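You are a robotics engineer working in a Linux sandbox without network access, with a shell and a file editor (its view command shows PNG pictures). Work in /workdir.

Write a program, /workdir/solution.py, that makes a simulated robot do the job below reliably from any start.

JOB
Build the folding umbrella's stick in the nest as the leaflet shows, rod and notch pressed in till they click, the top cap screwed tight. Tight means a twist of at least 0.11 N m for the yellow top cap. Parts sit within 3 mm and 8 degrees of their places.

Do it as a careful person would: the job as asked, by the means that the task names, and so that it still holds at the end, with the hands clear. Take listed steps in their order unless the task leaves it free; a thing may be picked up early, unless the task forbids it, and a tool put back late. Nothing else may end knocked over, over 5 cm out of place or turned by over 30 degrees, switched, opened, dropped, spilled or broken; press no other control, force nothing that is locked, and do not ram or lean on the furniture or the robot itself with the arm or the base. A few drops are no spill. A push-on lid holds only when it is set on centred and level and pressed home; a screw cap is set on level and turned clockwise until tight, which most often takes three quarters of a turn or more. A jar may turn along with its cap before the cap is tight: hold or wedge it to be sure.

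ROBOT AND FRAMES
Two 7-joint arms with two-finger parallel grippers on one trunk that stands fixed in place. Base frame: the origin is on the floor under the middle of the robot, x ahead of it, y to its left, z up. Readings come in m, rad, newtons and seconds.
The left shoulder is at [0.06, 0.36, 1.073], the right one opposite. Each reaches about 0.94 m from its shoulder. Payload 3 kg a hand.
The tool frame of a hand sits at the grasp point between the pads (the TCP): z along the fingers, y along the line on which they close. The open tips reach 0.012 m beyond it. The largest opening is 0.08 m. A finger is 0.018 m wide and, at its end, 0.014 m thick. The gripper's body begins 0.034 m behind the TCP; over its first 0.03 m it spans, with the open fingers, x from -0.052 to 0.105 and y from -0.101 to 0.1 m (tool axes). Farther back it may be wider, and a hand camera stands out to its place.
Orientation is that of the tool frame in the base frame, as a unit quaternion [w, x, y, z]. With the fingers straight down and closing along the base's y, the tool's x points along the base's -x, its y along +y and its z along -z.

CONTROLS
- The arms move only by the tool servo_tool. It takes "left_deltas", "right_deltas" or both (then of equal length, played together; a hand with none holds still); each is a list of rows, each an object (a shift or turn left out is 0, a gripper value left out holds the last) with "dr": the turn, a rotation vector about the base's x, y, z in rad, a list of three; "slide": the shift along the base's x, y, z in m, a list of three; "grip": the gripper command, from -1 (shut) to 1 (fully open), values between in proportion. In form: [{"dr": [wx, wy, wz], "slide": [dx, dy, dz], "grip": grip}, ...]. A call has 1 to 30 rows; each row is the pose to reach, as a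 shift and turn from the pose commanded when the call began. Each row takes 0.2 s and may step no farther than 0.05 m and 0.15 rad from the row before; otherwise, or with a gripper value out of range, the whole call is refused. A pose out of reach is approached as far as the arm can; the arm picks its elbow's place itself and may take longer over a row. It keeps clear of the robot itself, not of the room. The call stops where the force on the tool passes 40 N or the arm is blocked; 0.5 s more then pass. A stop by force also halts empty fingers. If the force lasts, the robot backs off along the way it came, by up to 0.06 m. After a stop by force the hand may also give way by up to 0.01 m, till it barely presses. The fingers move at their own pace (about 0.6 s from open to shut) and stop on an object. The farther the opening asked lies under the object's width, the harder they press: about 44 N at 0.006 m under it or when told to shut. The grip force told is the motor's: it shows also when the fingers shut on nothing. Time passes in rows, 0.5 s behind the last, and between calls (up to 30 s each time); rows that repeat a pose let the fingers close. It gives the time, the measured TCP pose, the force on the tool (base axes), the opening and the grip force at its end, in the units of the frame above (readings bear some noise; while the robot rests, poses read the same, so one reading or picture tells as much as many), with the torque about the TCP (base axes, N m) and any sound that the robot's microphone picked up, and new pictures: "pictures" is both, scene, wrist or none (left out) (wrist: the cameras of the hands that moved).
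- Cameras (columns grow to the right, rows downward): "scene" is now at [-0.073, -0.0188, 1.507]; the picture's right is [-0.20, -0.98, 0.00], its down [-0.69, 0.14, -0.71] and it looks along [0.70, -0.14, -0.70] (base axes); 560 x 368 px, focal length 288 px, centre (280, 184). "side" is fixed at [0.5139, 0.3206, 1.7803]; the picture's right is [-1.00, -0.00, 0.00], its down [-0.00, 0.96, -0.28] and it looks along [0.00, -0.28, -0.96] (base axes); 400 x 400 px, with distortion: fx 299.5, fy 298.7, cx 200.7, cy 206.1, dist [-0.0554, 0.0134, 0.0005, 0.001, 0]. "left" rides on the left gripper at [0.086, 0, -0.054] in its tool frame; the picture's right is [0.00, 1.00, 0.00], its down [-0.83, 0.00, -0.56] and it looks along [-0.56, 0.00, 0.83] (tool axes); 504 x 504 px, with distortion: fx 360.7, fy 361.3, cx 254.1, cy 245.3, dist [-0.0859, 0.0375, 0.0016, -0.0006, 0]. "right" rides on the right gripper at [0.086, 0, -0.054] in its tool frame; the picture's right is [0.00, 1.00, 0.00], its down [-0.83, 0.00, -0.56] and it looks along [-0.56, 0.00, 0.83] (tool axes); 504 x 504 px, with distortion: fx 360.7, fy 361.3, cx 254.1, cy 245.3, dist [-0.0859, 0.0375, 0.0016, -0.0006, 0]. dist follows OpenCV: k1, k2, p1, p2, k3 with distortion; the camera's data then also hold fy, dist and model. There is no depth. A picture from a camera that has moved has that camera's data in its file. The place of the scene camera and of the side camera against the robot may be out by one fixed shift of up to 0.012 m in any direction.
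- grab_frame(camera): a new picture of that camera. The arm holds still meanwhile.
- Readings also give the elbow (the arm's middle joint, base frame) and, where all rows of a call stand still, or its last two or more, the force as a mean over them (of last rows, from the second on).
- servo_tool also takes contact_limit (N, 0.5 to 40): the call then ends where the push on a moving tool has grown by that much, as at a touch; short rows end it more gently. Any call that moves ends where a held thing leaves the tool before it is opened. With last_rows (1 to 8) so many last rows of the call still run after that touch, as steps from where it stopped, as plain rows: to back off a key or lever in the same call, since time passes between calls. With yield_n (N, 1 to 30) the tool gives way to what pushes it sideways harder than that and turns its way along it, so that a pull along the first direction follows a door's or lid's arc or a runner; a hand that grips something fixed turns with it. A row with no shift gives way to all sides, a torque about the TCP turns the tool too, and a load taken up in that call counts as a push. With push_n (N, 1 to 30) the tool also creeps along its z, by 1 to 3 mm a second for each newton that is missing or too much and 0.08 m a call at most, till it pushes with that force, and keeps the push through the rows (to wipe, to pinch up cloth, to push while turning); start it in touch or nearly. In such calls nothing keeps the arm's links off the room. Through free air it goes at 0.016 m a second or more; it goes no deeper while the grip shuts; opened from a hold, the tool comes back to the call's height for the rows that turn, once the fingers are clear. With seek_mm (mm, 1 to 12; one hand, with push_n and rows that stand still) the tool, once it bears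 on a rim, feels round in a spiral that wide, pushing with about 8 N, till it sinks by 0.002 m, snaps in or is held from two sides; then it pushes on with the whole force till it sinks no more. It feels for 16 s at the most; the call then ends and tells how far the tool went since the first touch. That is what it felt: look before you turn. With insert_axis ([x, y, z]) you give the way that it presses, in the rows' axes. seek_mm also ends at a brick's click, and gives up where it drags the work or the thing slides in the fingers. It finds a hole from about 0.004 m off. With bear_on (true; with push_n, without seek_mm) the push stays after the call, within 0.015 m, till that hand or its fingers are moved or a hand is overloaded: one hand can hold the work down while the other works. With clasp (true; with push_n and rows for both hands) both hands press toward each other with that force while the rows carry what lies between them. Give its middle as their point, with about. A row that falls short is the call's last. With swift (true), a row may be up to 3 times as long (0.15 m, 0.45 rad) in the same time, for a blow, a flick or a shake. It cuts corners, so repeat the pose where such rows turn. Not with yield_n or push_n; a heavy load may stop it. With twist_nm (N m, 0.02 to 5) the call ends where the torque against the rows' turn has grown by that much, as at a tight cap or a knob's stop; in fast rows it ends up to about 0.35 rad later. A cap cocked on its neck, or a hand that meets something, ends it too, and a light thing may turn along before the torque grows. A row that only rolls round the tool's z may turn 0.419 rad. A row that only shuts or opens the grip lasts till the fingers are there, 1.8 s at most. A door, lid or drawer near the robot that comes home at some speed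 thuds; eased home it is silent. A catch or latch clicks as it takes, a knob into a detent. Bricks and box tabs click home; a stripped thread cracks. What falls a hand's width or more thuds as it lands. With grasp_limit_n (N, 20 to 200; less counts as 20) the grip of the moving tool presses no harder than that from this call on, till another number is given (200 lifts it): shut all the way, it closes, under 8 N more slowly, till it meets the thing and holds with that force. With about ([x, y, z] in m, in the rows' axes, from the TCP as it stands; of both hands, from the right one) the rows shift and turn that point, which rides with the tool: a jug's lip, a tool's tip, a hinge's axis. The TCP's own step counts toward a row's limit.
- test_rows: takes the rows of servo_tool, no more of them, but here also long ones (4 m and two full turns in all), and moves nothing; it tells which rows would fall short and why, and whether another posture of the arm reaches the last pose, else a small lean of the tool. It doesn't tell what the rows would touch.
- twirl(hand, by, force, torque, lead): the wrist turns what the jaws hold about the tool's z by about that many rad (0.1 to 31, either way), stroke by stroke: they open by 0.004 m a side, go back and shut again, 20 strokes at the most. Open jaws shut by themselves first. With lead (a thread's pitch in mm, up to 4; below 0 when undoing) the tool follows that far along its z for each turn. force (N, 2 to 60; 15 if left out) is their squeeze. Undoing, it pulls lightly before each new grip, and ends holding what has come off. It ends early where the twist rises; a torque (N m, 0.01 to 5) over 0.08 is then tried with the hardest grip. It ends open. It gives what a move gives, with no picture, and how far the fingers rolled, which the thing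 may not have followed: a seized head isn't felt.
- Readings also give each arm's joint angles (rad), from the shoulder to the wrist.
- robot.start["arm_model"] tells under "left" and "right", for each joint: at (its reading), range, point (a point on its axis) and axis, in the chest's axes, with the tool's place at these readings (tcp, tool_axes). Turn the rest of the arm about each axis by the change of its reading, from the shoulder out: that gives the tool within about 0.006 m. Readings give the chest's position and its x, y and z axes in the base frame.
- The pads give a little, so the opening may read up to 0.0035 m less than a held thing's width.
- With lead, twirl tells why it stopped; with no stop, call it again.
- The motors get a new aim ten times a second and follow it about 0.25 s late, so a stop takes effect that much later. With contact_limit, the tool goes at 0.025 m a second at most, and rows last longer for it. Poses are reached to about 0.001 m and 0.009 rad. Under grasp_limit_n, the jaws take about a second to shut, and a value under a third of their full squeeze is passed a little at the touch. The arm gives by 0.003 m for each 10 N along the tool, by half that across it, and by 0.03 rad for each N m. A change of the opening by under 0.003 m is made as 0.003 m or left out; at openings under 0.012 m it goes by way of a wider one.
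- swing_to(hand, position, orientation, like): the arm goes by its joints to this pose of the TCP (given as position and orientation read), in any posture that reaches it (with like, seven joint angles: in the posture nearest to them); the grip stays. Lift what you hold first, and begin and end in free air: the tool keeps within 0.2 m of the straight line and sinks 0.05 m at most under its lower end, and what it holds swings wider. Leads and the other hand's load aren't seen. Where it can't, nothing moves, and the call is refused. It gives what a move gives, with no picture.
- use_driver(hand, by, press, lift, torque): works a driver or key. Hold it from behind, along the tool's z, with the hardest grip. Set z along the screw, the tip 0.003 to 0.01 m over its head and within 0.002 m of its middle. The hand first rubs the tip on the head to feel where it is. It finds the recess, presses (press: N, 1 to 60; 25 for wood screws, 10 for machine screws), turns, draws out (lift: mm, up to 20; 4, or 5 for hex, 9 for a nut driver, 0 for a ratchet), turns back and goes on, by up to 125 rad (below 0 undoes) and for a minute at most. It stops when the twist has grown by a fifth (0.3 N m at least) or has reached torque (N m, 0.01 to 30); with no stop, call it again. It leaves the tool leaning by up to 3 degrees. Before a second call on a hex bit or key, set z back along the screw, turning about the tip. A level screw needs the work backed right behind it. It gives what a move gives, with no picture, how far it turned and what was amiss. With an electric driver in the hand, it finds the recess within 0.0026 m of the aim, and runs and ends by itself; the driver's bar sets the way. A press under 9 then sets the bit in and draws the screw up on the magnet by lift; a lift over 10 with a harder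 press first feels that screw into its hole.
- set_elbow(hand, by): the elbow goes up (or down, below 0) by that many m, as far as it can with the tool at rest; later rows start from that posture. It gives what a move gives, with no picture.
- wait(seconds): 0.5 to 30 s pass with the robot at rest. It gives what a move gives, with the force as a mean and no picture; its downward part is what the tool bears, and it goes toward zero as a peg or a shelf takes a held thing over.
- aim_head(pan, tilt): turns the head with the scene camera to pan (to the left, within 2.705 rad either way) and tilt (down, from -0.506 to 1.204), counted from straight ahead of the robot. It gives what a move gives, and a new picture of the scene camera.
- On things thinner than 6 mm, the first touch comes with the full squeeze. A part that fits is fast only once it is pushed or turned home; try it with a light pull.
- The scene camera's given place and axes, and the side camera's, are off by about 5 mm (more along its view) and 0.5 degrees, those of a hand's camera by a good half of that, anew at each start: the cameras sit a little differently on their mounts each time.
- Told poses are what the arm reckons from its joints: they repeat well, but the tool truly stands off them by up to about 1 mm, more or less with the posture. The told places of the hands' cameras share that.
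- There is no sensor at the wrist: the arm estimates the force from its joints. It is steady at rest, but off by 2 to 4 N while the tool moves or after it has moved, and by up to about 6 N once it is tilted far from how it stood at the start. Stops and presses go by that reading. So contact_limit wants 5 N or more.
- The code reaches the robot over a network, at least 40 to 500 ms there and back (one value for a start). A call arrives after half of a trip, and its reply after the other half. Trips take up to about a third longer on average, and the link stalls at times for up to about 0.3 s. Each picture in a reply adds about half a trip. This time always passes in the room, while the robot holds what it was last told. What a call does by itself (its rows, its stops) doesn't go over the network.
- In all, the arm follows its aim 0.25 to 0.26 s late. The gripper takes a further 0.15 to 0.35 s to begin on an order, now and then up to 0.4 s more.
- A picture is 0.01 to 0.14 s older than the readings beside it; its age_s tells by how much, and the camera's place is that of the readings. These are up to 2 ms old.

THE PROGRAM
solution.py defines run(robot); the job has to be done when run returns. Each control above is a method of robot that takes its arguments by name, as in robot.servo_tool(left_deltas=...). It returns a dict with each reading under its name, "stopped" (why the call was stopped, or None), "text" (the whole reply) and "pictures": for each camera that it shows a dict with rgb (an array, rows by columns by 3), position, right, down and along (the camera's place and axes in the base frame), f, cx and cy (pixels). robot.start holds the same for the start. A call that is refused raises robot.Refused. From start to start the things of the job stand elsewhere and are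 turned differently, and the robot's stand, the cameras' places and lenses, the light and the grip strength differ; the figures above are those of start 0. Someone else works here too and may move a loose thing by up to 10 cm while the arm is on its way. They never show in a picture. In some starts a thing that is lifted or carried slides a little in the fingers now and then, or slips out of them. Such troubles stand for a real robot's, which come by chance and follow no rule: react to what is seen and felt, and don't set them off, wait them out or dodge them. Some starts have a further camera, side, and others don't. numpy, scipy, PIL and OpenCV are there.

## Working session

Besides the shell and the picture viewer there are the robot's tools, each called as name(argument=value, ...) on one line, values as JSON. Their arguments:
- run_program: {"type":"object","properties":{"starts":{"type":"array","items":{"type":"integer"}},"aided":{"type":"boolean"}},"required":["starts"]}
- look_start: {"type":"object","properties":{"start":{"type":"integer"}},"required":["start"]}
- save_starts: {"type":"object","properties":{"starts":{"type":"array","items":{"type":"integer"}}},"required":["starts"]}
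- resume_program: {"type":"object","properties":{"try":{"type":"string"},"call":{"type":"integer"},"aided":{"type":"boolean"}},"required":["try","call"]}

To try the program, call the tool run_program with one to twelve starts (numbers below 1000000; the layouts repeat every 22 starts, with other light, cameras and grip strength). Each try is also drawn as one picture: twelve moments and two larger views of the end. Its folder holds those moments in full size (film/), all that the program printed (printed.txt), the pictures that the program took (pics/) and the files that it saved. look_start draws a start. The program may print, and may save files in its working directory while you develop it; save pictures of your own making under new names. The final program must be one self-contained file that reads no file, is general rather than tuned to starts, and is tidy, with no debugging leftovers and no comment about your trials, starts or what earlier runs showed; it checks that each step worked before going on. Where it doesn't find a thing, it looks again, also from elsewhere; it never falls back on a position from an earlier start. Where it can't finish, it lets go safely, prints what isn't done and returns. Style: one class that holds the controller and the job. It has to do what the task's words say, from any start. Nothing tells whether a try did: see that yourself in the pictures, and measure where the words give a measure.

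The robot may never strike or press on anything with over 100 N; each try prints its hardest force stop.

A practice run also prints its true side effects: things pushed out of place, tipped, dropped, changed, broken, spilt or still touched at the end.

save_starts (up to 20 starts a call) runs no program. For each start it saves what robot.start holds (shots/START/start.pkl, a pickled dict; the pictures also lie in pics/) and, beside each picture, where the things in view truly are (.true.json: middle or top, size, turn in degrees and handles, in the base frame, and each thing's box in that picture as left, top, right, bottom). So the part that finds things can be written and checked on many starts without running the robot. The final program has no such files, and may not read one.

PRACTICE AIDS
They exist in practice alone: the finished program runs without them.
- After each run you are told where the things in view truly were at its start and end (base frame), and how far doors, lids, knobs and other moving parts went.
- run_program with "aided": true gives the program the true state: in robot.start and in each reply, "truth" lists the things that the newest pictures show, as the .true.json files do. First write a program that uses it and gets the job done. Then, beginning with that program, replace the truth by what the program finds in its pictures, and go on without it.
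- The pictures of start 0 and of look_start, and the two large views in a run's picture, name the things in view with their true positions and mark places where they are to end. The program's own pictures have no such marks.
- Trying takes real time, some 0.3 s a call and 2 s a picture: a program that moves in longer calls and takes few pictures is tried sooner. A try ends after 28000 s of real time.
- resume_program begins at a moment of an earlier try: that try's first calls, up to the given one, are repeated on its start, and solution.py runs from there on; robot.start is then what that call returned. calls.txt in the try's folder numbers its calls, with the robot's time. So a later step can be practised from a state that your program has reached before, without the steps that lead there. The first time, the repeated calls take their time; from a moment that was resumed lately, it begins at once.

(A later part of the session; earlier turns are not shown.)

View /workdir/m59.png

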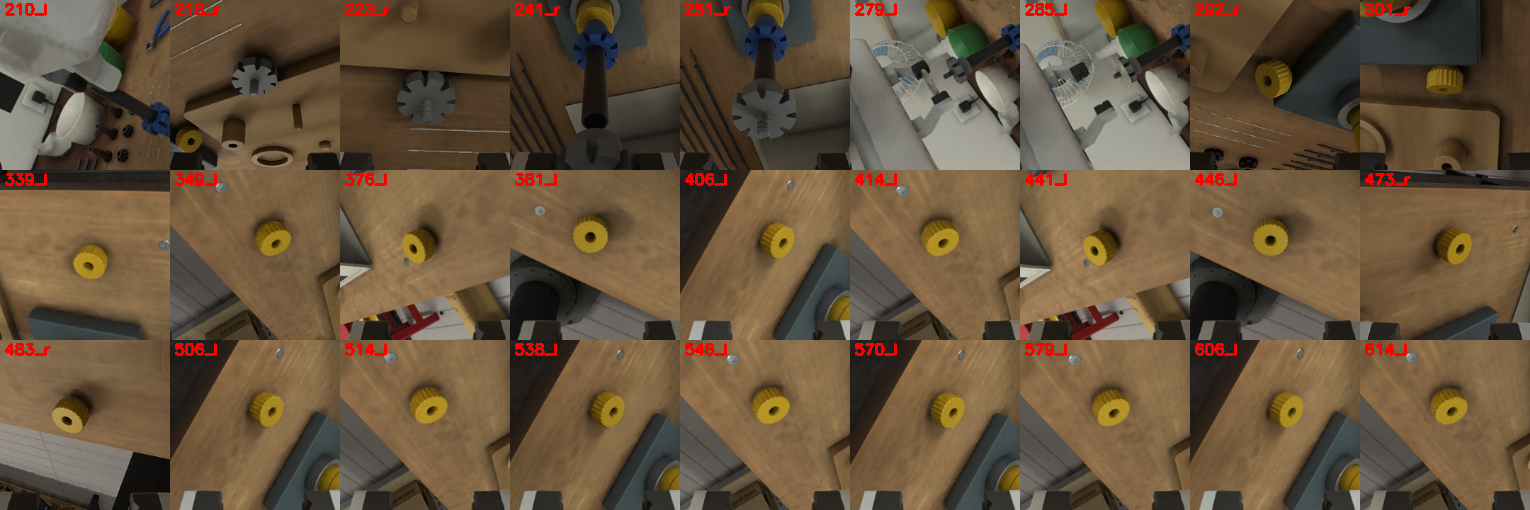

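```bash
cd /workdir && md5sum solution.py v/final_c.py && wc -l solution.py src/* && ls tools && ls -d */ | head -50
```

```text
6a9dd6a75ca0a813e20b7e7d024a671e  solution.py
6a9dd6a75ca0a813e20b7e7d024a671e  v/final_c.py
  1705 solution.py
    53 src/00_head.py
    79 src/10_helpers.py
   166 src/12_shapes.py
    43 src/15_class.py
   125 src/20_arm.py
   143 src/30_move.py
   184 src/40_see.py
   230 src/50_find.py
   189 src/60_look.py
   180 src/70_grasp.py
   309 src/80_job.py
     4 src/90_run.py
  3410 total
base.py
bias.py
carry.py
carry2.py
carry3.py
collect.py
data.py
dbg.py
dev.py
dims.py
ed.py
exp.py
fits.py
lg.sh
longs.py
mk.sh
mont.py
off.py
offs.py
ov.py
plans.py
st.py
sum.sh
twist_test.py
pics/
runs/
shots/
src/
start0/
tools/
v/
```

```bash
cd /workdir && cat src/80_job.py
```

```text
    # ---------------------------------------------------------------- handling parts

    def grips_width(self, hand, width):
        return -4 * MM < self.opening(hand) - width < 2.5 * MM

    def shut_on(self, hand, name, width, **options):
        """Shuts the fingers on a part; again where a stop has halted them."""
        shut = any(not self.shift(hand, opening=0.0, **options)["stopped"] for _ in range(3))
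        if not shut or not self.grips_width(hand, width):
            raise RuntimeError(f"the fingers did not close on the {name}")

    def check_hold(self, hand):
        name = self.held[hand].name
        if not self.grips_width(hand, PARTS[name].width):
            raise RuntimeError(f"the {name} is no longer in the {hand} hand")

    def in_hand(self, hand):
        """Where the held part is."""
        return carried(self.held[hand], *self.pose(hand))

    def others(self, name):
        return [thing for key, thing in self.bodies.items() if key != name and len(thing.shape.bands)]

    def reach_for(self, name, stance):
        """Takes a last look at a part and brings the open fingers round it. Gives the TCP's place."""
        hand, thing = stance.hand, self.bodies[name]
        self.set_fingers(hand, stance.opening)
        self.travel(hand, stance.before)
        seen = self.fit(thing, self.photograph(hand), freedom(np.diag([1.5, 1.5, 0.2]) * MM), 0.0, self.others(name))
        if seen.support < 0.22:
            raise RuntimeError(f"the {name} is no longer where it was")
        self.bodies[name], place = seen, stance.p + seen.p - thing.p
        self.glide(hand, place + 0.6 * stance.way_out, stance.R)
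        # Fingertips that come down to the level on which the part lies feel for that level.
        over_ground = (place + FINGER_TIP * stance.R[:, 2])[2] - cover_of(seen)[:, 2].min()
        beyond = 2 * MM * (abs(over_ground) < 2.5 * MM and not self.threaded(seen))
        care = dict(step=FEEL_STEP, contact_limit=6) if beyond else dict(contact_limit=8)
        self.glide(hand, place - beyond * Z, stance.R, **care)
        if np.linalg.norm(self.pose(hand)[0] - place + beyond * Z) > 3 * MM + beyond:
            self.shift(hand, stance.way_out)
            raise RuntimeError(f"the fingers met something on their way to the {name}")
        return place

    def pick(self, name, plan):
        """Grips the part and lifts it."""
        hand, stance = plan.hand, plan.pick
        self.park(OTHER[hand])
        self.reach_for(name, stance)
        try:
            self.shut_on(hand, name, PARTS[name].width)
        except RuntimeError:
            self.withdraw(stance)
            raise
        held = seen_from(self.bodies.pop(name), *self.pose(hand))
        held = held if held.R[:, 2] @ plan.held.R[:, 2] > 0 else flipped(held)
        self.held[hand] = body(name, held.p * [1, 0, 1], R=axes_from(held.R[:, 2] * [1, 0, 1], Y))
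        self.shift(hand, APPROACH * Z, step=0.01)
        self.check_hold(hand)

    def withdraw(self, stance):
        self.set_fingers(stance.hand, stance.opening)
        self.shift(stance.hand, stance.way_out)

    def let_go(self, hand):
        """Opens the fingers and draws them off upward. Gives the pose at which the part was left."""
        thing, self.held[hand] = self.in_hand(hand), None
        self.set_fingers(hand, PARTS[thing.name].width + SPARE_OPENING)
        self.shift(hand, 0.04 * Z, step=0.012)
        return thing

    def put_down(self, stance):
        """Sets the held part on the bench."""
        hand, name = stance.hand, self.held[stance.hand].name
        self.travel(hand, stance.before)
        self.glide(hand, stance.p - 0.5 * MM * Z, stance.R, step=FEEL_STEP, contact_limit=6)
        self.bodies[name] = self.let_go(hand)

    def set_aside(self, hand):
        """Sets the held part down wherever there is room for it."""
        self.park(OTHER[hand])
        held, world = self.held[hand], self.world()
        for goal in self.bench_goals(held.name):
            stance = self.stance(hand, self.hand_poses(held, goal.feet, goal.axes, goal.rise * Z, world), world)
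            if stance.cost < np.inf:
                return self.put_down(stance)

    # ---------------------------------------------------------------- building the stick

    def watch(self, hand, target, postures=(), shunned=()):
        """Points this hand's camera at the target across the other's view. Gives the cameras that show it.

        It leaves room for the other arm's postures, and looks from another side than the shunned places.
        """
        holder = OTHER[hand]
        p, R = self.pose(holder)
        azimuth, elevation, distance = grid(np.arange(24) * np.pi / 12, np.radians([8, 20, 35]),
                                            [0.16, 0.21, 0.27, 0.33])
        ways = bearing(azimuth, elevation)
        eyes = target + ways * distance[:, None]
        across = np.abs(unit(ways * [1, 1, 0]) @ unit((p + R @ self.arms[holder].eye - target) * [1, 1, 0] + 1e-9))
        fixed = np.vstack([self.clutter, cover_of(self.bodies["leaflet"]), self.arm_as_obstacle(holder)])
        price = 8 * distance + 3 * across ** 2 + elevation + 4 * self.sight_price(eyes, target, fixed)
        for place in shunned:
            price += 6 * np.maximum(0, 1 - angle_between(ways * [1, 1, 0], (place - target) * [1, 1, 0]))
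        self.set_fingers(hand, WIDE_OPEN)
        aimed = self.aim_camera(hand, eyes, target, price, 0.015, [self.arm_as_obstacle(holder, q) for q in postures])
        return list(OTHER) if aimed else [holder]

    def views_of_stick(self, cameras, newcomer):
        """New views, shifted so that they show what is built so far where it is known to stand."""
        views, nest = self.photograph(*cameras), self.bodies["nest"]
        stick = self.fit(body(len(self.done), nest.p, R=nest.R), views,
                         freedom(np.diag([0.5, 0.5, 0.1]) * MM, [0.006 * X, 0.006 * Y]), 1.5, [newcomer], 0.005)
        for view, offset in zip(views, stick.offsets):
            view.offset = offset
        return views

    def measure(self, hand, cameras):
        """Measures the held part and the one that it goes onto, in the same pictures. Tells whether it could."""
        views = self.views_of_stick(cameras, self.in_hand(hand))
        self.check_hold(hand)
        expected, (p, R) = self.in_hand(hand), self.pose(hand)
        onto = PARTS[expected.name].onto
        base = self.fit(self.bodies[onto], views, freedom(np.diag([0.8, 0.8, 0.01]) * MM, [0.008 * X, 0.008 * Y]),
                        0.0, [expected, *self.others(onto)], 0.005)
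        slides = freedom((R * [2 * MM, 0.3 * MM, 3 * MM]).T, [0.005 * np.cross(R[:, 1], expected.R[:, 2])])
        pivot = np.hstack([np.cross(0.06 * R[:, 1], on_axis(expected, 0.5) - p), 0.06 * R[:, 1]])
        held = None
        for slide, gain in ((0.3, 1.0), (1.0, 1.12), (3.0, 1.25)):
            seen = self.fit(expected, views, slide * np.vstack([slides, pivot]), 0.5, [base, *self.others(onto)], 0.02)
            held = seen if not held or seen.support > gain * held.support else held
        if min(base.support, held.support) > 0.15:
            self.bodies[onto], self.held[hand] = base, seen_from(held, p, R)
        return min(base.support, held.support) > 0.15

    def bring_foot(self, hand, offset, upright=False, **options):
        """Moves the held part's foot to that offset from the stick's mouth, and sets the part upright if asked."""
        held, (p, R) = self.in_hand(hand), self.pose(hand)
        spin = turn(np.cross(held.R[:, 2], Z) * upright)
        reply = self.glide(hand, self.mouth(held.name) + offset + spin @ (p - held.p), spin @ R, **options)
        self.check_hold(hand)
        # A long part may slide along its axis unseen; by as much as it did, it touches the mouth early.
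        early = self.in_hand(hand).p[2] - self.mouth(held.name)[2]
        if reply["stopped"] and held.name in LONG and early > 2 * MM:
            self.held[hand].p = self.held[hand].p - early * self.held[hand].R[:, 2]

    def line_up(self, hand, cameras):
        """Brings the held part upright and over the middle of the stick. Tells whether it got there."""
        for _ in range(4):
            if not self.measure(hand, cameras):
                return False
            held = self.in_hand(hand)
            off = held.p - self.mouth(held.name) - HOVER * Z
            if np.hypot(*off[:2]) < 1.5 * MM and abs(off[2]) < 4 * MM and angle_between(held.R[:, 2], Z) < 0.015:
                return True
            self.bring_foot(hand, HOVER * Z, True)
        return np.linalg.norm(off) < 5 * MM

    def lower(self, hand, offset):
        """Lowers the held part from that offset over the mouth, as far as it goes. Tells whether it went in."""
        for height in (7 * MM, 2.5 * MM):
            self.bring_foot(hand, offset + height * Z, contact_limit=8)
        name = self.held[hand].name
        level = self.bodies["nest"].p[2] + PARTS[name].let_go
        beyond = 1.5 * MM * (PARTS[name].let_go == PARTS[name].seat)
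        self.shift(hand, (level - beyond - self.in_hand(hand).p[2]) * Z, step=0.005, contact_limit=8)
        self.check_hold(hand)
        rim = self.mouth(name)[2]
        return rim - self.in_hand(hand).p[2] > (0.15 if name in LONG else 0.5) * (rim - level)

    def press(self, hand):
        """Pushes the held part down till it clicks, and eases off again. Tells whether it clicked."""
        idle, depth = self.force(hand)[2], 0.0
        while not self.clicked and depth < 0.03 and self.force(hand)[2] - idle < 27:
            depth += 4 * MM
            if self.shift(hand, -4 * MM * Z, step=0.002)["stopped"]:
                return self.clicked
        if depth:
            self.shift(hand, min(depth, (self.force(hand)[2] - idle) / 1600) * Z, step=0.004)
        return self.clicked

    def insert(self, stance):
        """Sets the held part onto the stick, presses it home if it is to click, and lets go."""
        hand, name, shunned = stance.hand, self.held[stance.hand].name, []
        self.travel(hand, stance.before)
        self.bring_foot(hand, HOVER * Z, contact_limit=6)
        for attempt in range(3):
            cameras = self.watch(OTHER[hand], self.mouth(name) + HOVER / 2 * Z, [stance.there], shunned)
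            shunned.append(self.pose(OTHER[hand])[0])
            around = (1 + 0.6 * attempt) * MM * bearing((np.arange(6 * bool(attempt)) + attempt / 2) * np.pi / 3)
            if self.line_up(hand, cameras) and any(self.lower(hand, offset) for offset in [np.zeros(3), *around]):
                if not PARTS[name].clicks or self.press(hand):
                    self.bodies[name] = self.let_go(hand)
                    return self.confirm(self.seated(name), cameras, 3.5 * MM)
            self.shift(hand, (self.mouth(name)[2] + HOVER - self.in_hand(hand).p[2]) * Z, step=0.01)
            self.check_hold(hand)
        raise RuntimeError(f"the {name} does not go into its place")

    def confirm(self, wanted, cameras, tolerance):
        """Checks in new pictures that a part sits on the stick, within the tolerance over the wanted height."""
        name = wanted.name
        seen = self.fit(wanted, self.views_of_stick(cameras, wanted),
                        freedom(np.diag([1, 1, 1.5]) * MM, [0.01 * X, 0.01 * Y]), 0.5, self.others(name), 0.01)
        if seen.support < 0.2 or not -3.5 * MM < seen.p[2] - wanted.p[2] < tolerance:
            raise RuntimeError(f"the {name} does not sit in its place")
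        self.bodies[name] = body(name, seen.p * [1, 1, 0] + wanted.p[2] * Z)

    def wring(self, stance):
        """Turns the cap by a stroke with a firm grip. Tells whether it withstood the twist from the outset."""
        hand = stance.hand
        self.shut_on(hand, "cap", PARTS["cap"].width, grasp_limit_n=CAP_SQUEEZE)
        withstood = "torque grew" in self.shift(hand, twist=-0.25 * Z, twist_nm=TIGHT)["text"]
        self.glide(hand, self.pose(hand)[0], turn(-stance.stroke * Z) @ stance.R)
        self.set_fingers(hand, stance.opening)
        return withstood

    def turn_tight(self, stance):
        """Runs the cap down its thread, then wrings it till it has withstood the twist twice running."""
        hand, place, snug, proofs = stance.hand, self.reach_for("cap", stance), False, 0
        lowest, sink = self.seated("cap").p[2] + CAP_GRIP - THREAD, PITCH * stance.stroke / (2 * np.pi)
        try:
            for _ in range(int(1.8 * THREAD / sink)):
                if snug or place[2] < lowest + sink:
                    proofs = proofs + 1 if self.wring(stance) else 0
                else:
                    snug = self.call("twirl", hand=hand, by=stance.stroke, torque=TIGHT, lead=PITCH / MM)["stopped"]
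                if proofs == 2:
                    return
                place[2] = max(place[2] - sink, lowest)
                self.glide(hand, place, stance.R)
            raise RuntimeError("the cap did not come tight")
        finally:
            self.withdraw(stance)

    def screw_cap(self):
        """Screws the cap tight while the other hand keeps the notch from turning."""
        plan = self.screw_plan()
        turner, holder = plan.turner, plan.holder
        self.park(turner.hand)
        self.reach_for("notch", holder)
        try:
            self.shut_on(holder.hand, "notch", SKIRT_WIDTH)
            self.turn_tight(turner)
        finally:
            self.withdraw(holder)
        tight = body("cap", self.seated("cap").p - THREAD * Z)
        self.confirm(tight, self.watch(holder.hand, tight.p), 1.2 * MM)

    def is_on(self, name):
        """Whether the part was last seen in its place, and has clicked if it is to."""
        thing, seated = self.bodies[name], self.seated(name)
        return (self.threaded(thing) and thing.p[2] - seated.p[2] < 3 * MM and angle_between(thing.R[:, 2], Z) < 0.08
                and (self.clicked or not PARTS[name].clicks))

    def add(self, name):
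        """Fetches a part and puts it on the stick, beginning anew where something goes wrong."""
        moves, self.clicked = 0, False
        for attempt in range(10):
            try:
                if attempt or name not in ON_BOARD:
                    self.locate(name)
                if self.is_on(name):
                    sunk = np.clip(self.seated(name).p[2] - self.bodies[name].p[2], 0, THREAD) * (name == "cap")
                    self.bodies[name] = body(name, self.seated(name).p - sunk * Z)
                else:
                    plan = self.choose_plan(name, moves)
                    self.pick(name, plan)
                    if not plan.to_stick:
                        self.put_down(plan.put)
                        moves += 1
                        continue
                    self.insert(plan.put)
                return self.screw_cap() if name == "cap" else None
            except self.troubles as trouble:
                print(f"Trying again: {trouble}.")
                self.empty_hands()
        raise RuntimeError(f"the {name} could not be put on")

    def carries(self, hand):
        """Whether something hangs in the fingers, clear of the stick."""
        return self.held[hand] and self.opening(hand) > 3 * MM and not self.threaded(self.in_hand(hand))

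    def empty_hands(self):
        """Sets down what is still carried, at worst on whatever is below, and opens the fingers."""
        for hand in OTHER:
            if self.carries(hand):
                with contextlib.suppress(*self.troubles):
                    self.set_aside(hand)
            if self.carries(hand):
                self.shift(hand, (self.bench - self.pose(hand)[0][2]) * Z, step=FEEL_STEP, contact_limit=6)
            if self.held[hand]:
                self.let_go(hand)

    def build(self):
        """Does the job, or as much of it as can be done, and takes the hands away."""
        try:
            self.learn_bench()
            for name in PARTS:
                self.add(name)
                self.done.append(name)
            print("The stick is built and its cap is tight.")
        except self.troubles as trouble:
            print(f"Giving up: {trouble}. Not done: {', '.join(name for name in PARTS if name not in self.done)}.")
            with contextlib.suppress(*self.troubles):
                self.empty_hands()
        for hand in OTHER:
            with contextlib.suppress(*self.troubles):
                self.park(hand)
```

```bash
cd /workdir && cat src/00_head.py src/10_helpers.py src/70_grasp.py
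```

```text
"""Builds the folding umbrella's stick in its nest, in the order of the leaflet.

Every part is a solid of revolution. It is found by its colour, and its pose is measured by laying
its outline over the edges in the hand cameras' pictures. Grasps, views and paths are chosen with a
model of the arms and of what stands on the bench. While one hand holds a part over the stick, the
other looks on from the side; at the end it holds the notch while the cap is screwed on.

Lengths are in m and angles in rad, but the tables of shapes are in mm.
"""
import contextlib
import itertools
from types import SimpleNamespace as Record

import cv2
import numpy as np
from scipy.spatial.distance import cdist
from scipy.spatial.transform import Rotation

MM = 0.001
X, Y, Z = np.eye(3)
OTHER = {"left": "right", "right": "left"}
SIDE = {"left": 1.0, "right": -1.0}
WIDE_OPEN = 0.08
SAFE_HEIGHT = 0.99  # the hands stay above this till the bench has been seen
SPARE_OPENING = 0.010  # the fingers pass a part with this much more than its width
APPROACH = 0.05  # a hand takes its last look from this far over a part
FEEL_STEP = 0.002  # rows that end on the bench are this short, so that the touch is gentle
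HOVER = 0.014  # a part is lined up this far over the one that it goes onto
CAP_GRIP = 0.014  # height of the turning hand's TCP over the cap's foot
SKIRT_GRIP = 0.003  # the middle of the holding hand's pads is this far under the notch's foot
TWIRL_OPENING = 0.04  # the fingers open this far between strokes on the cap
PITCH = 0.0008  # of the cap's thread
THREAD = 0.0032  # the cap comes down this far as it is screwed on
SKIRT_WIDTH = 0.0196  # of the notch, where it is held against the cap's turning
TIGHT = 0.16  # the twist that the cap has to withstand, N m
CAP_SQUEEZE = 25  # N; with this the fingers slide round a tight cap before they can harm its thread
USUAL_LIGHT = 0.1  # the median of a well exposed picture, as a share of white
OVERVIEW = {"left": [(0.58, 0.02), (0.66, 0.24)], "right": [(0.72, -0.08), (0.56, -0.18), (0.68, -0.32)]}

# Boxes round the hand in tool axes: x, y and z from and to, then the room to keep round each.
# A finger's y counts from the face of its pad.
FINGER_BOXES = MM * np.array([(-9, 9, 0, 14.5, -5, 12, 0.5),
                              (-10, 10, 8, 20, -14, -5, 2),
                              (-10.5, 10.5, 12, 26.5, -34, -14, 2)])
HAND_BOXES = MM * np.array([(-20, 20, -103, 103, -56, -34, 4),
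                            (-30, 30, -104, 104, -100, -56, 4),
                            (-52, -26, -18, 18, -78, -43, 4),
                            (68, 106, -16, 16, -80, -46, 4),
                            (25, 72, -7, 7, -100, -68, 4),
                            (-45, 45, -90, 90, -156, -100, 4)])
FINGER_TIP = 0.012
PAD_MIDDLE = np.array([0.0, 0.0, 3.5 * MM])
JOINT_LEVER = np.array([1.0, 1.0, 0.8, 0.8, 0.5, 0.5, 0.3])  # how much each joint's turn moves the hand


def unit(v):
    return v / np.linalg.norm(v, axis=-1, keepdims=True)


def turn(rotvec):
    """Rotation matrices for rotation vectors."""
    return Rotation.from_rotvec(np.array(rotvec, float)).as_matrix()


def turn_between(R_from, R_to):
    """Rotation vectors, in base axes, that take one orientation to another."""
    return Rotation.from_matrix(R_to @ np.swapaxes(R_from, -1, -2)).as_rotvec()


def axes_from(z, y):
    """Orientations with the given z, and their y as near to the given one as can be."""
    z, y = np.broadcast_arrays(unit(np.asarray(z, float)), np.asarray(y, float))
    x = unit(np.cross(y, z))
    return np.stack([x, np.cross(z, x), z], -1)


def axes_along(z):
    """Some orientation with the given z."""
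    return axes_from(z, np.eye(3)[np.argmin(np.abs(z))])


def bearing(azimuth, elevation=0.0):
    """Unit vectors of the given azimuths and elevations."""
    azimuth, elevation = np.broadcast_arrays(azimuth, elevation)
    return np.stack([np.cos(azimuth) * np.cos(elevation), np.sin(azimuth) * np.cos(elevation),
                     np.sin(elevation)], -1)


def angle_between(a, b):
    return np.arccos(np.clip(np.sum(unit(a) * unit(b), -1), -1, 1))


def rotated(R, v):
    """Each vector turned by its own matrix."""
    return (R @ np.asarray(v)[..., None])[..., 0]


def grid(*values):
    """All combinations of the values, as one array for each argument."""
    return [a.ravel() for a in np.meshgrid(*values, indexing="ij")]


def spaced(low, high, step):
    return np.linspace(low, high, int(np.ceil(abs(high - low) / step)) + 1)


def balls(centres, radius):
    """Balls as rows of x, y, z and radius."""
    return np.column_stack([centres, np.broadcast_to(radius, len(centres))])


def to_light(rgb):
    """The amounts of light that a picture's values stand for (sRGB)."""
    value = np.asarray(rgb, np.float32) / 255
    return np.where(value < 0.04045, value / 12.92, ((value + 0.055) / 1.055) ** 2.4)


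def from_light(light):
    return 255 * np.where(light < 0.0031308, 12.92 * light, 1.055 * light ** (1 / 2.4) - 0.055)


def hand_boxes(opening):
    finger = FINGER_BOXES + np.array([0, 0, 1, 1, 0, 0, 0]) * opening / 2
    mirrored = finger[:, [0, 1, 3, 2, 4, 5, 6]] * [1, 1, -1, -1, 1, 1, 1]
    return np.vstack([finger, mirrored, HAND_BOXES])


def box_skin(box, step):
    """Points on the faces of a box."""
    low, high = box[0:6:2], box[1:6:2]
    points = np.column_stack(grid(*[spaced(a, b, step) for a, b in zip(low, high)]))
    return points[np.any((points == low) | (points == high), 1)]

    # ---------------------------------------------------------------- choosing a grasp

    @staticmethod
    def grips(name, lean):
        """Poses of the part in the hand with its axis leaning so from the tool's, cheapest first."""
        axis = np.array([np.sin(lean), 0, -np.cos(lean)])
        outward = np.cross(Y, axis) * -np.sign(np.round(axis[0], 3))
        grips = [Record(held=body(name, PAD_MIDDLE + out * outward - height * axis, R=axes_from(axis, Y)),
                        price=0.15 * rank + 80 * out, picks=None, stances={})
                 for rank, height in enumerate(PARTS[name].grips)
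                 for out in ((0, 2.5 * MM, 4.5 * MM, 6 * MM) if outward.any() else (0,))]
        return sorted((grip for grip in grips if cover_of(grip.held)[:, 2].min() > -0.03), key=lambda grip: grip.price)

    def hand_poses(self, held, feet, axes, way_out, world):
        """Tool poses that put the held part at those poses, and the price of their narrowness.

        Poses are left out where the hand would touch something there or on its way out.
        """
        R = axes @ held.R.T
        p, way_out = feet - R @ held.p, np.broadcast_to(way_out, (len(R), 3))
        opening = PARTS[held.name].width + SPARE_OPENING
        keep, price, length = R[:, 2, 2] < 0.3, np.zeros(len(R)), np.linalg.norm(way_out[0])
        for share in (0.0, *spaced(0.007, length, 0.02) / length):
            if keep.any():
                room = self.hand_clearance((p + share * way_out)[keep], R[keep], opening, world)
                price[keep] = np.maximum(price[keep], (1 - room / 0.008) * 1.5 * (share > 0))
                keep[keep] = room > 0
        return Record(p=p[keep], R=R[keep], price=price[keep], way_out=way_out[keep], opening=opening)

    def stances(self, hand, poses, world):
        """The arm's ways to take the tool poses, the cheapest first: its postures there and before."""
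        if not len(poses.p):
            return
        there, strain = self.solve(hand, poses.p, poses.R)
        before, early_strain = self.solve(hand, poses.p + poses.way_out, poses.R, there)
        cost = np.maximum(strain, early_strain) + poses.price
        cost += 0.1 * np.linalg.norm((before - self.arms[hand].rest) * JOINT_LEVER, axis=1)
        for k in np.argsort(cost)[:np.isfinite(cost).sum()]:
            if self.clearance(hand, np.array([there[k], before[k]]), poses.opening, world).min() > 0:
                yield Record(cost=cost[k], hand=hand, p=poses.p[k], R=poses.R[k], way_out=poses.way_out[k],
                             opening=poses.opening, there=there[k], before=before[k])

    def stance(self, hand, poses, world):
        return next(self.stances(hand, poses, world), Record(cost=np.inf))

    def plan(self, name, goals, steepest, step=15):
        """The cheapest way for one hand to take the part and bring it to one of the goals.

        A goal has a price, rows of poses (feet, axes) and the rise from which the hand comes down.
        The part's axis may lean from the tool's by up to steepest degrees, which are tried step by step.
        """
        thing, world = self.bodies[name], self.world(without=[name])
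        either = [thing, flipped(thing)] if name in REVERSIBLE else [thing]
        rolls = turn(np.outer(np.radians(np.arange(0, 360, step)), Z))
        axes = np.vstack([axes_from(one.R[:, 2], np.cross(Z, one.R[:, 2]) + 1e-6 * Y) @ rolls for one in either])
        feet = np.repeat([one.p for one in either], len(rolls), 0)
        leans = sorted(np.radians(np.arange(-steepest, steepest + 1, step)), key=abs)
        grips, best = {lean: self.grips(name, lean) for lean in leans}, Record(cost=np.inf)
        for goal, lean in itertools.product(goals, leans):
            price, choice = goal.price + goal.lean_price * (0.3 * bool(lean) + abs(lean)), Record(cost=np.inf)
            for grip in grips[lean]:
                if grip.price >= min(choice.cost, best.cost - price - 0.5):
                    break
                grip.picks = grip.picks or self.hand_poses(grip.held, feet, axes, APPROACH * Z, world)
                if len(grip.picks.p):
                    puts = self.hand_poses(grip.held, goal.feet, goal.axes, goal.rise * Z, world)
                    cost = grip.price + grip.picks.price.min() + puts.price.min(initial=np.inf)
                    choice = Record(cost=cost, grip=grip, puts=puts) if cost < choice.cost else choice
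            for hand in OTHER if price + choice.cost < best.cost - 0.5 else ():
                grip = choice.grip
                pick = grip.stances[hand] = grip.stances.get(hand) or self.stance(hand, grip.picks, world)
                if price + grip.price + pick.cost < best.cost:
                    put = self.stance(hand, choice.puts, world)
                    cost = price + grip.price + pick.cost + put.cost
                    if cost < best.cost:
                        best = Record(cost=cost, hand=hand, held=grip.held, pick=pick, put=put)
        return best

    def mouth(self, name):
        """The middle of the top of the part that this one goes onto."""
        return on_axis(self.bodies[PARTS[name].onto], 1)

    def seated(self, name):
        """The part in its place on the stick."""
        return body(name, self.mouth(name) * [1, 1, 0] + (self.bodies["nest"].p[2] + PARTS[name].seat) * Z)

    def threaded(self, thing):
        """Whether the part stands in or round the one that it goes onto."""
        off = thing.p - self.mouth(thing.name)
        return np.hypot(*off[:2]) < 5 * MM and off[2] < 0 and thing.R[2, 2] > 0.98

    def stick_goal(self, name):
        foot = self.mouth(name) * [1, 1, 0] + (self.bodies["nest"].p[2] + PARTS[name].let_go) * Z
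        return Record(price=0.0, lean_price=1.0, feet=foot, axes=turn(np.outer(np.arange(24) * np.pi / 12, Z)),
                      rise=self.mouth(name)[2] + APPROACH - foot[2])

    def bench_goals(self, name):
        """Poses on bare wood within reach of both hands, upright or, at a price, on the side."""
        world = self.world(without=[name])
        room = (cdist(self.bare_wood, world[:, :3]) - world[:, 3]).min(1)
        reach = cdist(self.bare_wood[:, :2], [arm.point[0][:2] for arm in self.arms.values()]).max(1)
        cost = 30 * np.maximum(0.06 - room, 0) + 15 * np.maximum(reach - 0.74, 0)
        spots = []
        for k in np.argsort(cost):
            if room[k] > 0.03 and len(spots) < 3 and all(np.linalg.norm(self.bare_wood[k] - spot) > 0.05
                                                         for _, spot in spots):
                spots.append((cost[k], self.bare_wood[k]))
        goals = []
        squat = (0, 0), (15, 1), (30, 4), (75, 6), (90, 6), (105, 7), (120, 9)
        for tilt, price in ((90, 2), (80, 4), (100, 4), (0, 4)) if name in LONG else squat:
            axes = np.vstack([turn(np.outer(np.arange(12) * np.pi / 6, Z)) @ turn(np.radians(side) * Y)
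                              for side in {tilt, -tilt}])
            height = MM - (axes[:, 2] @ SHAPES[name].cover[:, :3].T).min(1)
            feet = np.outer(height, Z) - SHAPES[name].height / 2 * axes[:, :, 2] * [1, 1, 0]
            goals += [Record(price=price + extra, lean_price=0.3, feet=feet + spot, axes=axes, rise=APPROACH)
                      for extra, spot in spots]
        return sorted(goals, key=lambda goal: goal.price)

    def choose_plan(self, name, moves_so_far):
        """A plan that takes the part to the stick or, where that is hard, to a better place first."""
        for step in (15, 5):
            direct = self.plan(name, [self.stick_goal(name)], 105, step)
            direct.to_stick = True
            if direct.cost < 4 + 3 * moves_so_far:
                return direct
            detour = self.plan(name, self.bench_goals(name), 180, step)
            detour.to_stick = False
            if min(direct.cost, detour.cost) < np.inf:
                return direct if direct.cost < detour.cost + 2 else detour
        raise RuntimeError(f"no hand can get at the {name}")

    def turning_stances(self, hand, world):
        """Ways for a hand to stand over the cap with room for a stroke, the cheapest first."""
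        step = np.pi / 12
        R = axes_from(-Z, bearing(np.arange(24) * step))
        p = np.tile(self.bodies["cap"].p + CAP_GRIP * Z, (len(R), 1))
        swept, cost, stances = [self.solve(hand, p, R)[0]], 0.0, []
        before = self.solve(hand, p + APPROACH * Z, R, swept[0])[0]
        for stroke in np.arange(8) * step:
            q, strain = self.solve(hand, p, R @ turn(stroke * Z), swept[-1])
            room = self.clearance(hand, q, TWIRL_OPENING, world)
            wrist_room = np.where(SIDE[hand] > 0, q[:, 6] - self.arms[hand].low[6], self.arms[hand].high[6] - q[:, 6])
            free = (room > 0) & (wrist_room > 0.5)
            cost = np.maximum(cost, np.where(free, strain + 3 * np.maximum(0, 1 - room / 0.01), np.inf))
            swept.append(q)
            stances += [Record(cost=cost[k] + 1.5 / stroke, hand=hand, p=p[k], R=R[k], way_out=APPROACH * Z,
                               opening=TWIRL_OPENING, stroke=stroke, before=before[k],
                               swept=[q[k] for q in swept[1:]])
                        for k in np.flatnonzero(np.isfinite(cost)) if stroke > step]
        return sorted(stances, key=lambda stance: stance.cost)

    def holding_stances(self, hand, world):
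        """Ways for a hand to hold the notch's skirt from the side, camera down, the cheapest first."""
        axes, stances = turn(np.outer(np.arange(48) * np.pi / 24, Z)), []
        for short, pitch in itertools.product((0.0, 4 * MM), (0.0, 0.1, -0.1)):
            up = turn(pitch * Y) @ -X
            held = body("notch", PAD_MIDDLE + short * Z + SKIRT_GRIP * up, R=axes_from(up, Y))
            poses = self.hand_poses(held, self.bodies["notch"].p, axes, -0.04 * axes @ held.R[2], world)
            poses.price += 250 * short + 8 * abs(pitch)
            stances += itertools.islice(self.stances(hand, poses, world), 8)
        return sorted(stances, key=lambda stance: stance.cost)

    def screw_plan(self):
        """Stances in which one hand turns the cap while the other holds the notch."""
        world, best = self.world(without=("notch", "rosette", "cap")), Record(cost=np.inf)
        for hand in OTHER:
            turners = self.turning_stances(hand, world)
            holders = self.holding_stances(OTHER[hand], world) if turners else []
            for turner in turners:
                useful = [holder for holder in holders if turner.cost + holder.cost < best.cost]
                if useful:
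                    taken = np.vstack([self.arm_as_obstacle(hand, q, TWIRL_OPENING) for q in turner.swept])
                    room = self.clearance(OTHER[hand], np.array([one.there for one in useful]), TWIRL_OPENING, taken)
                    if room.max() > 0:
                        holder = useful[np.argmax(room > 0)]
                        best = Record(cost=turner.cost + holder.cost, turner=turner, holder=holder)
        if np.isinf(best.cost):
            raise RuntimeError("the hands can't get at the notch and the cap together")
        return best
```

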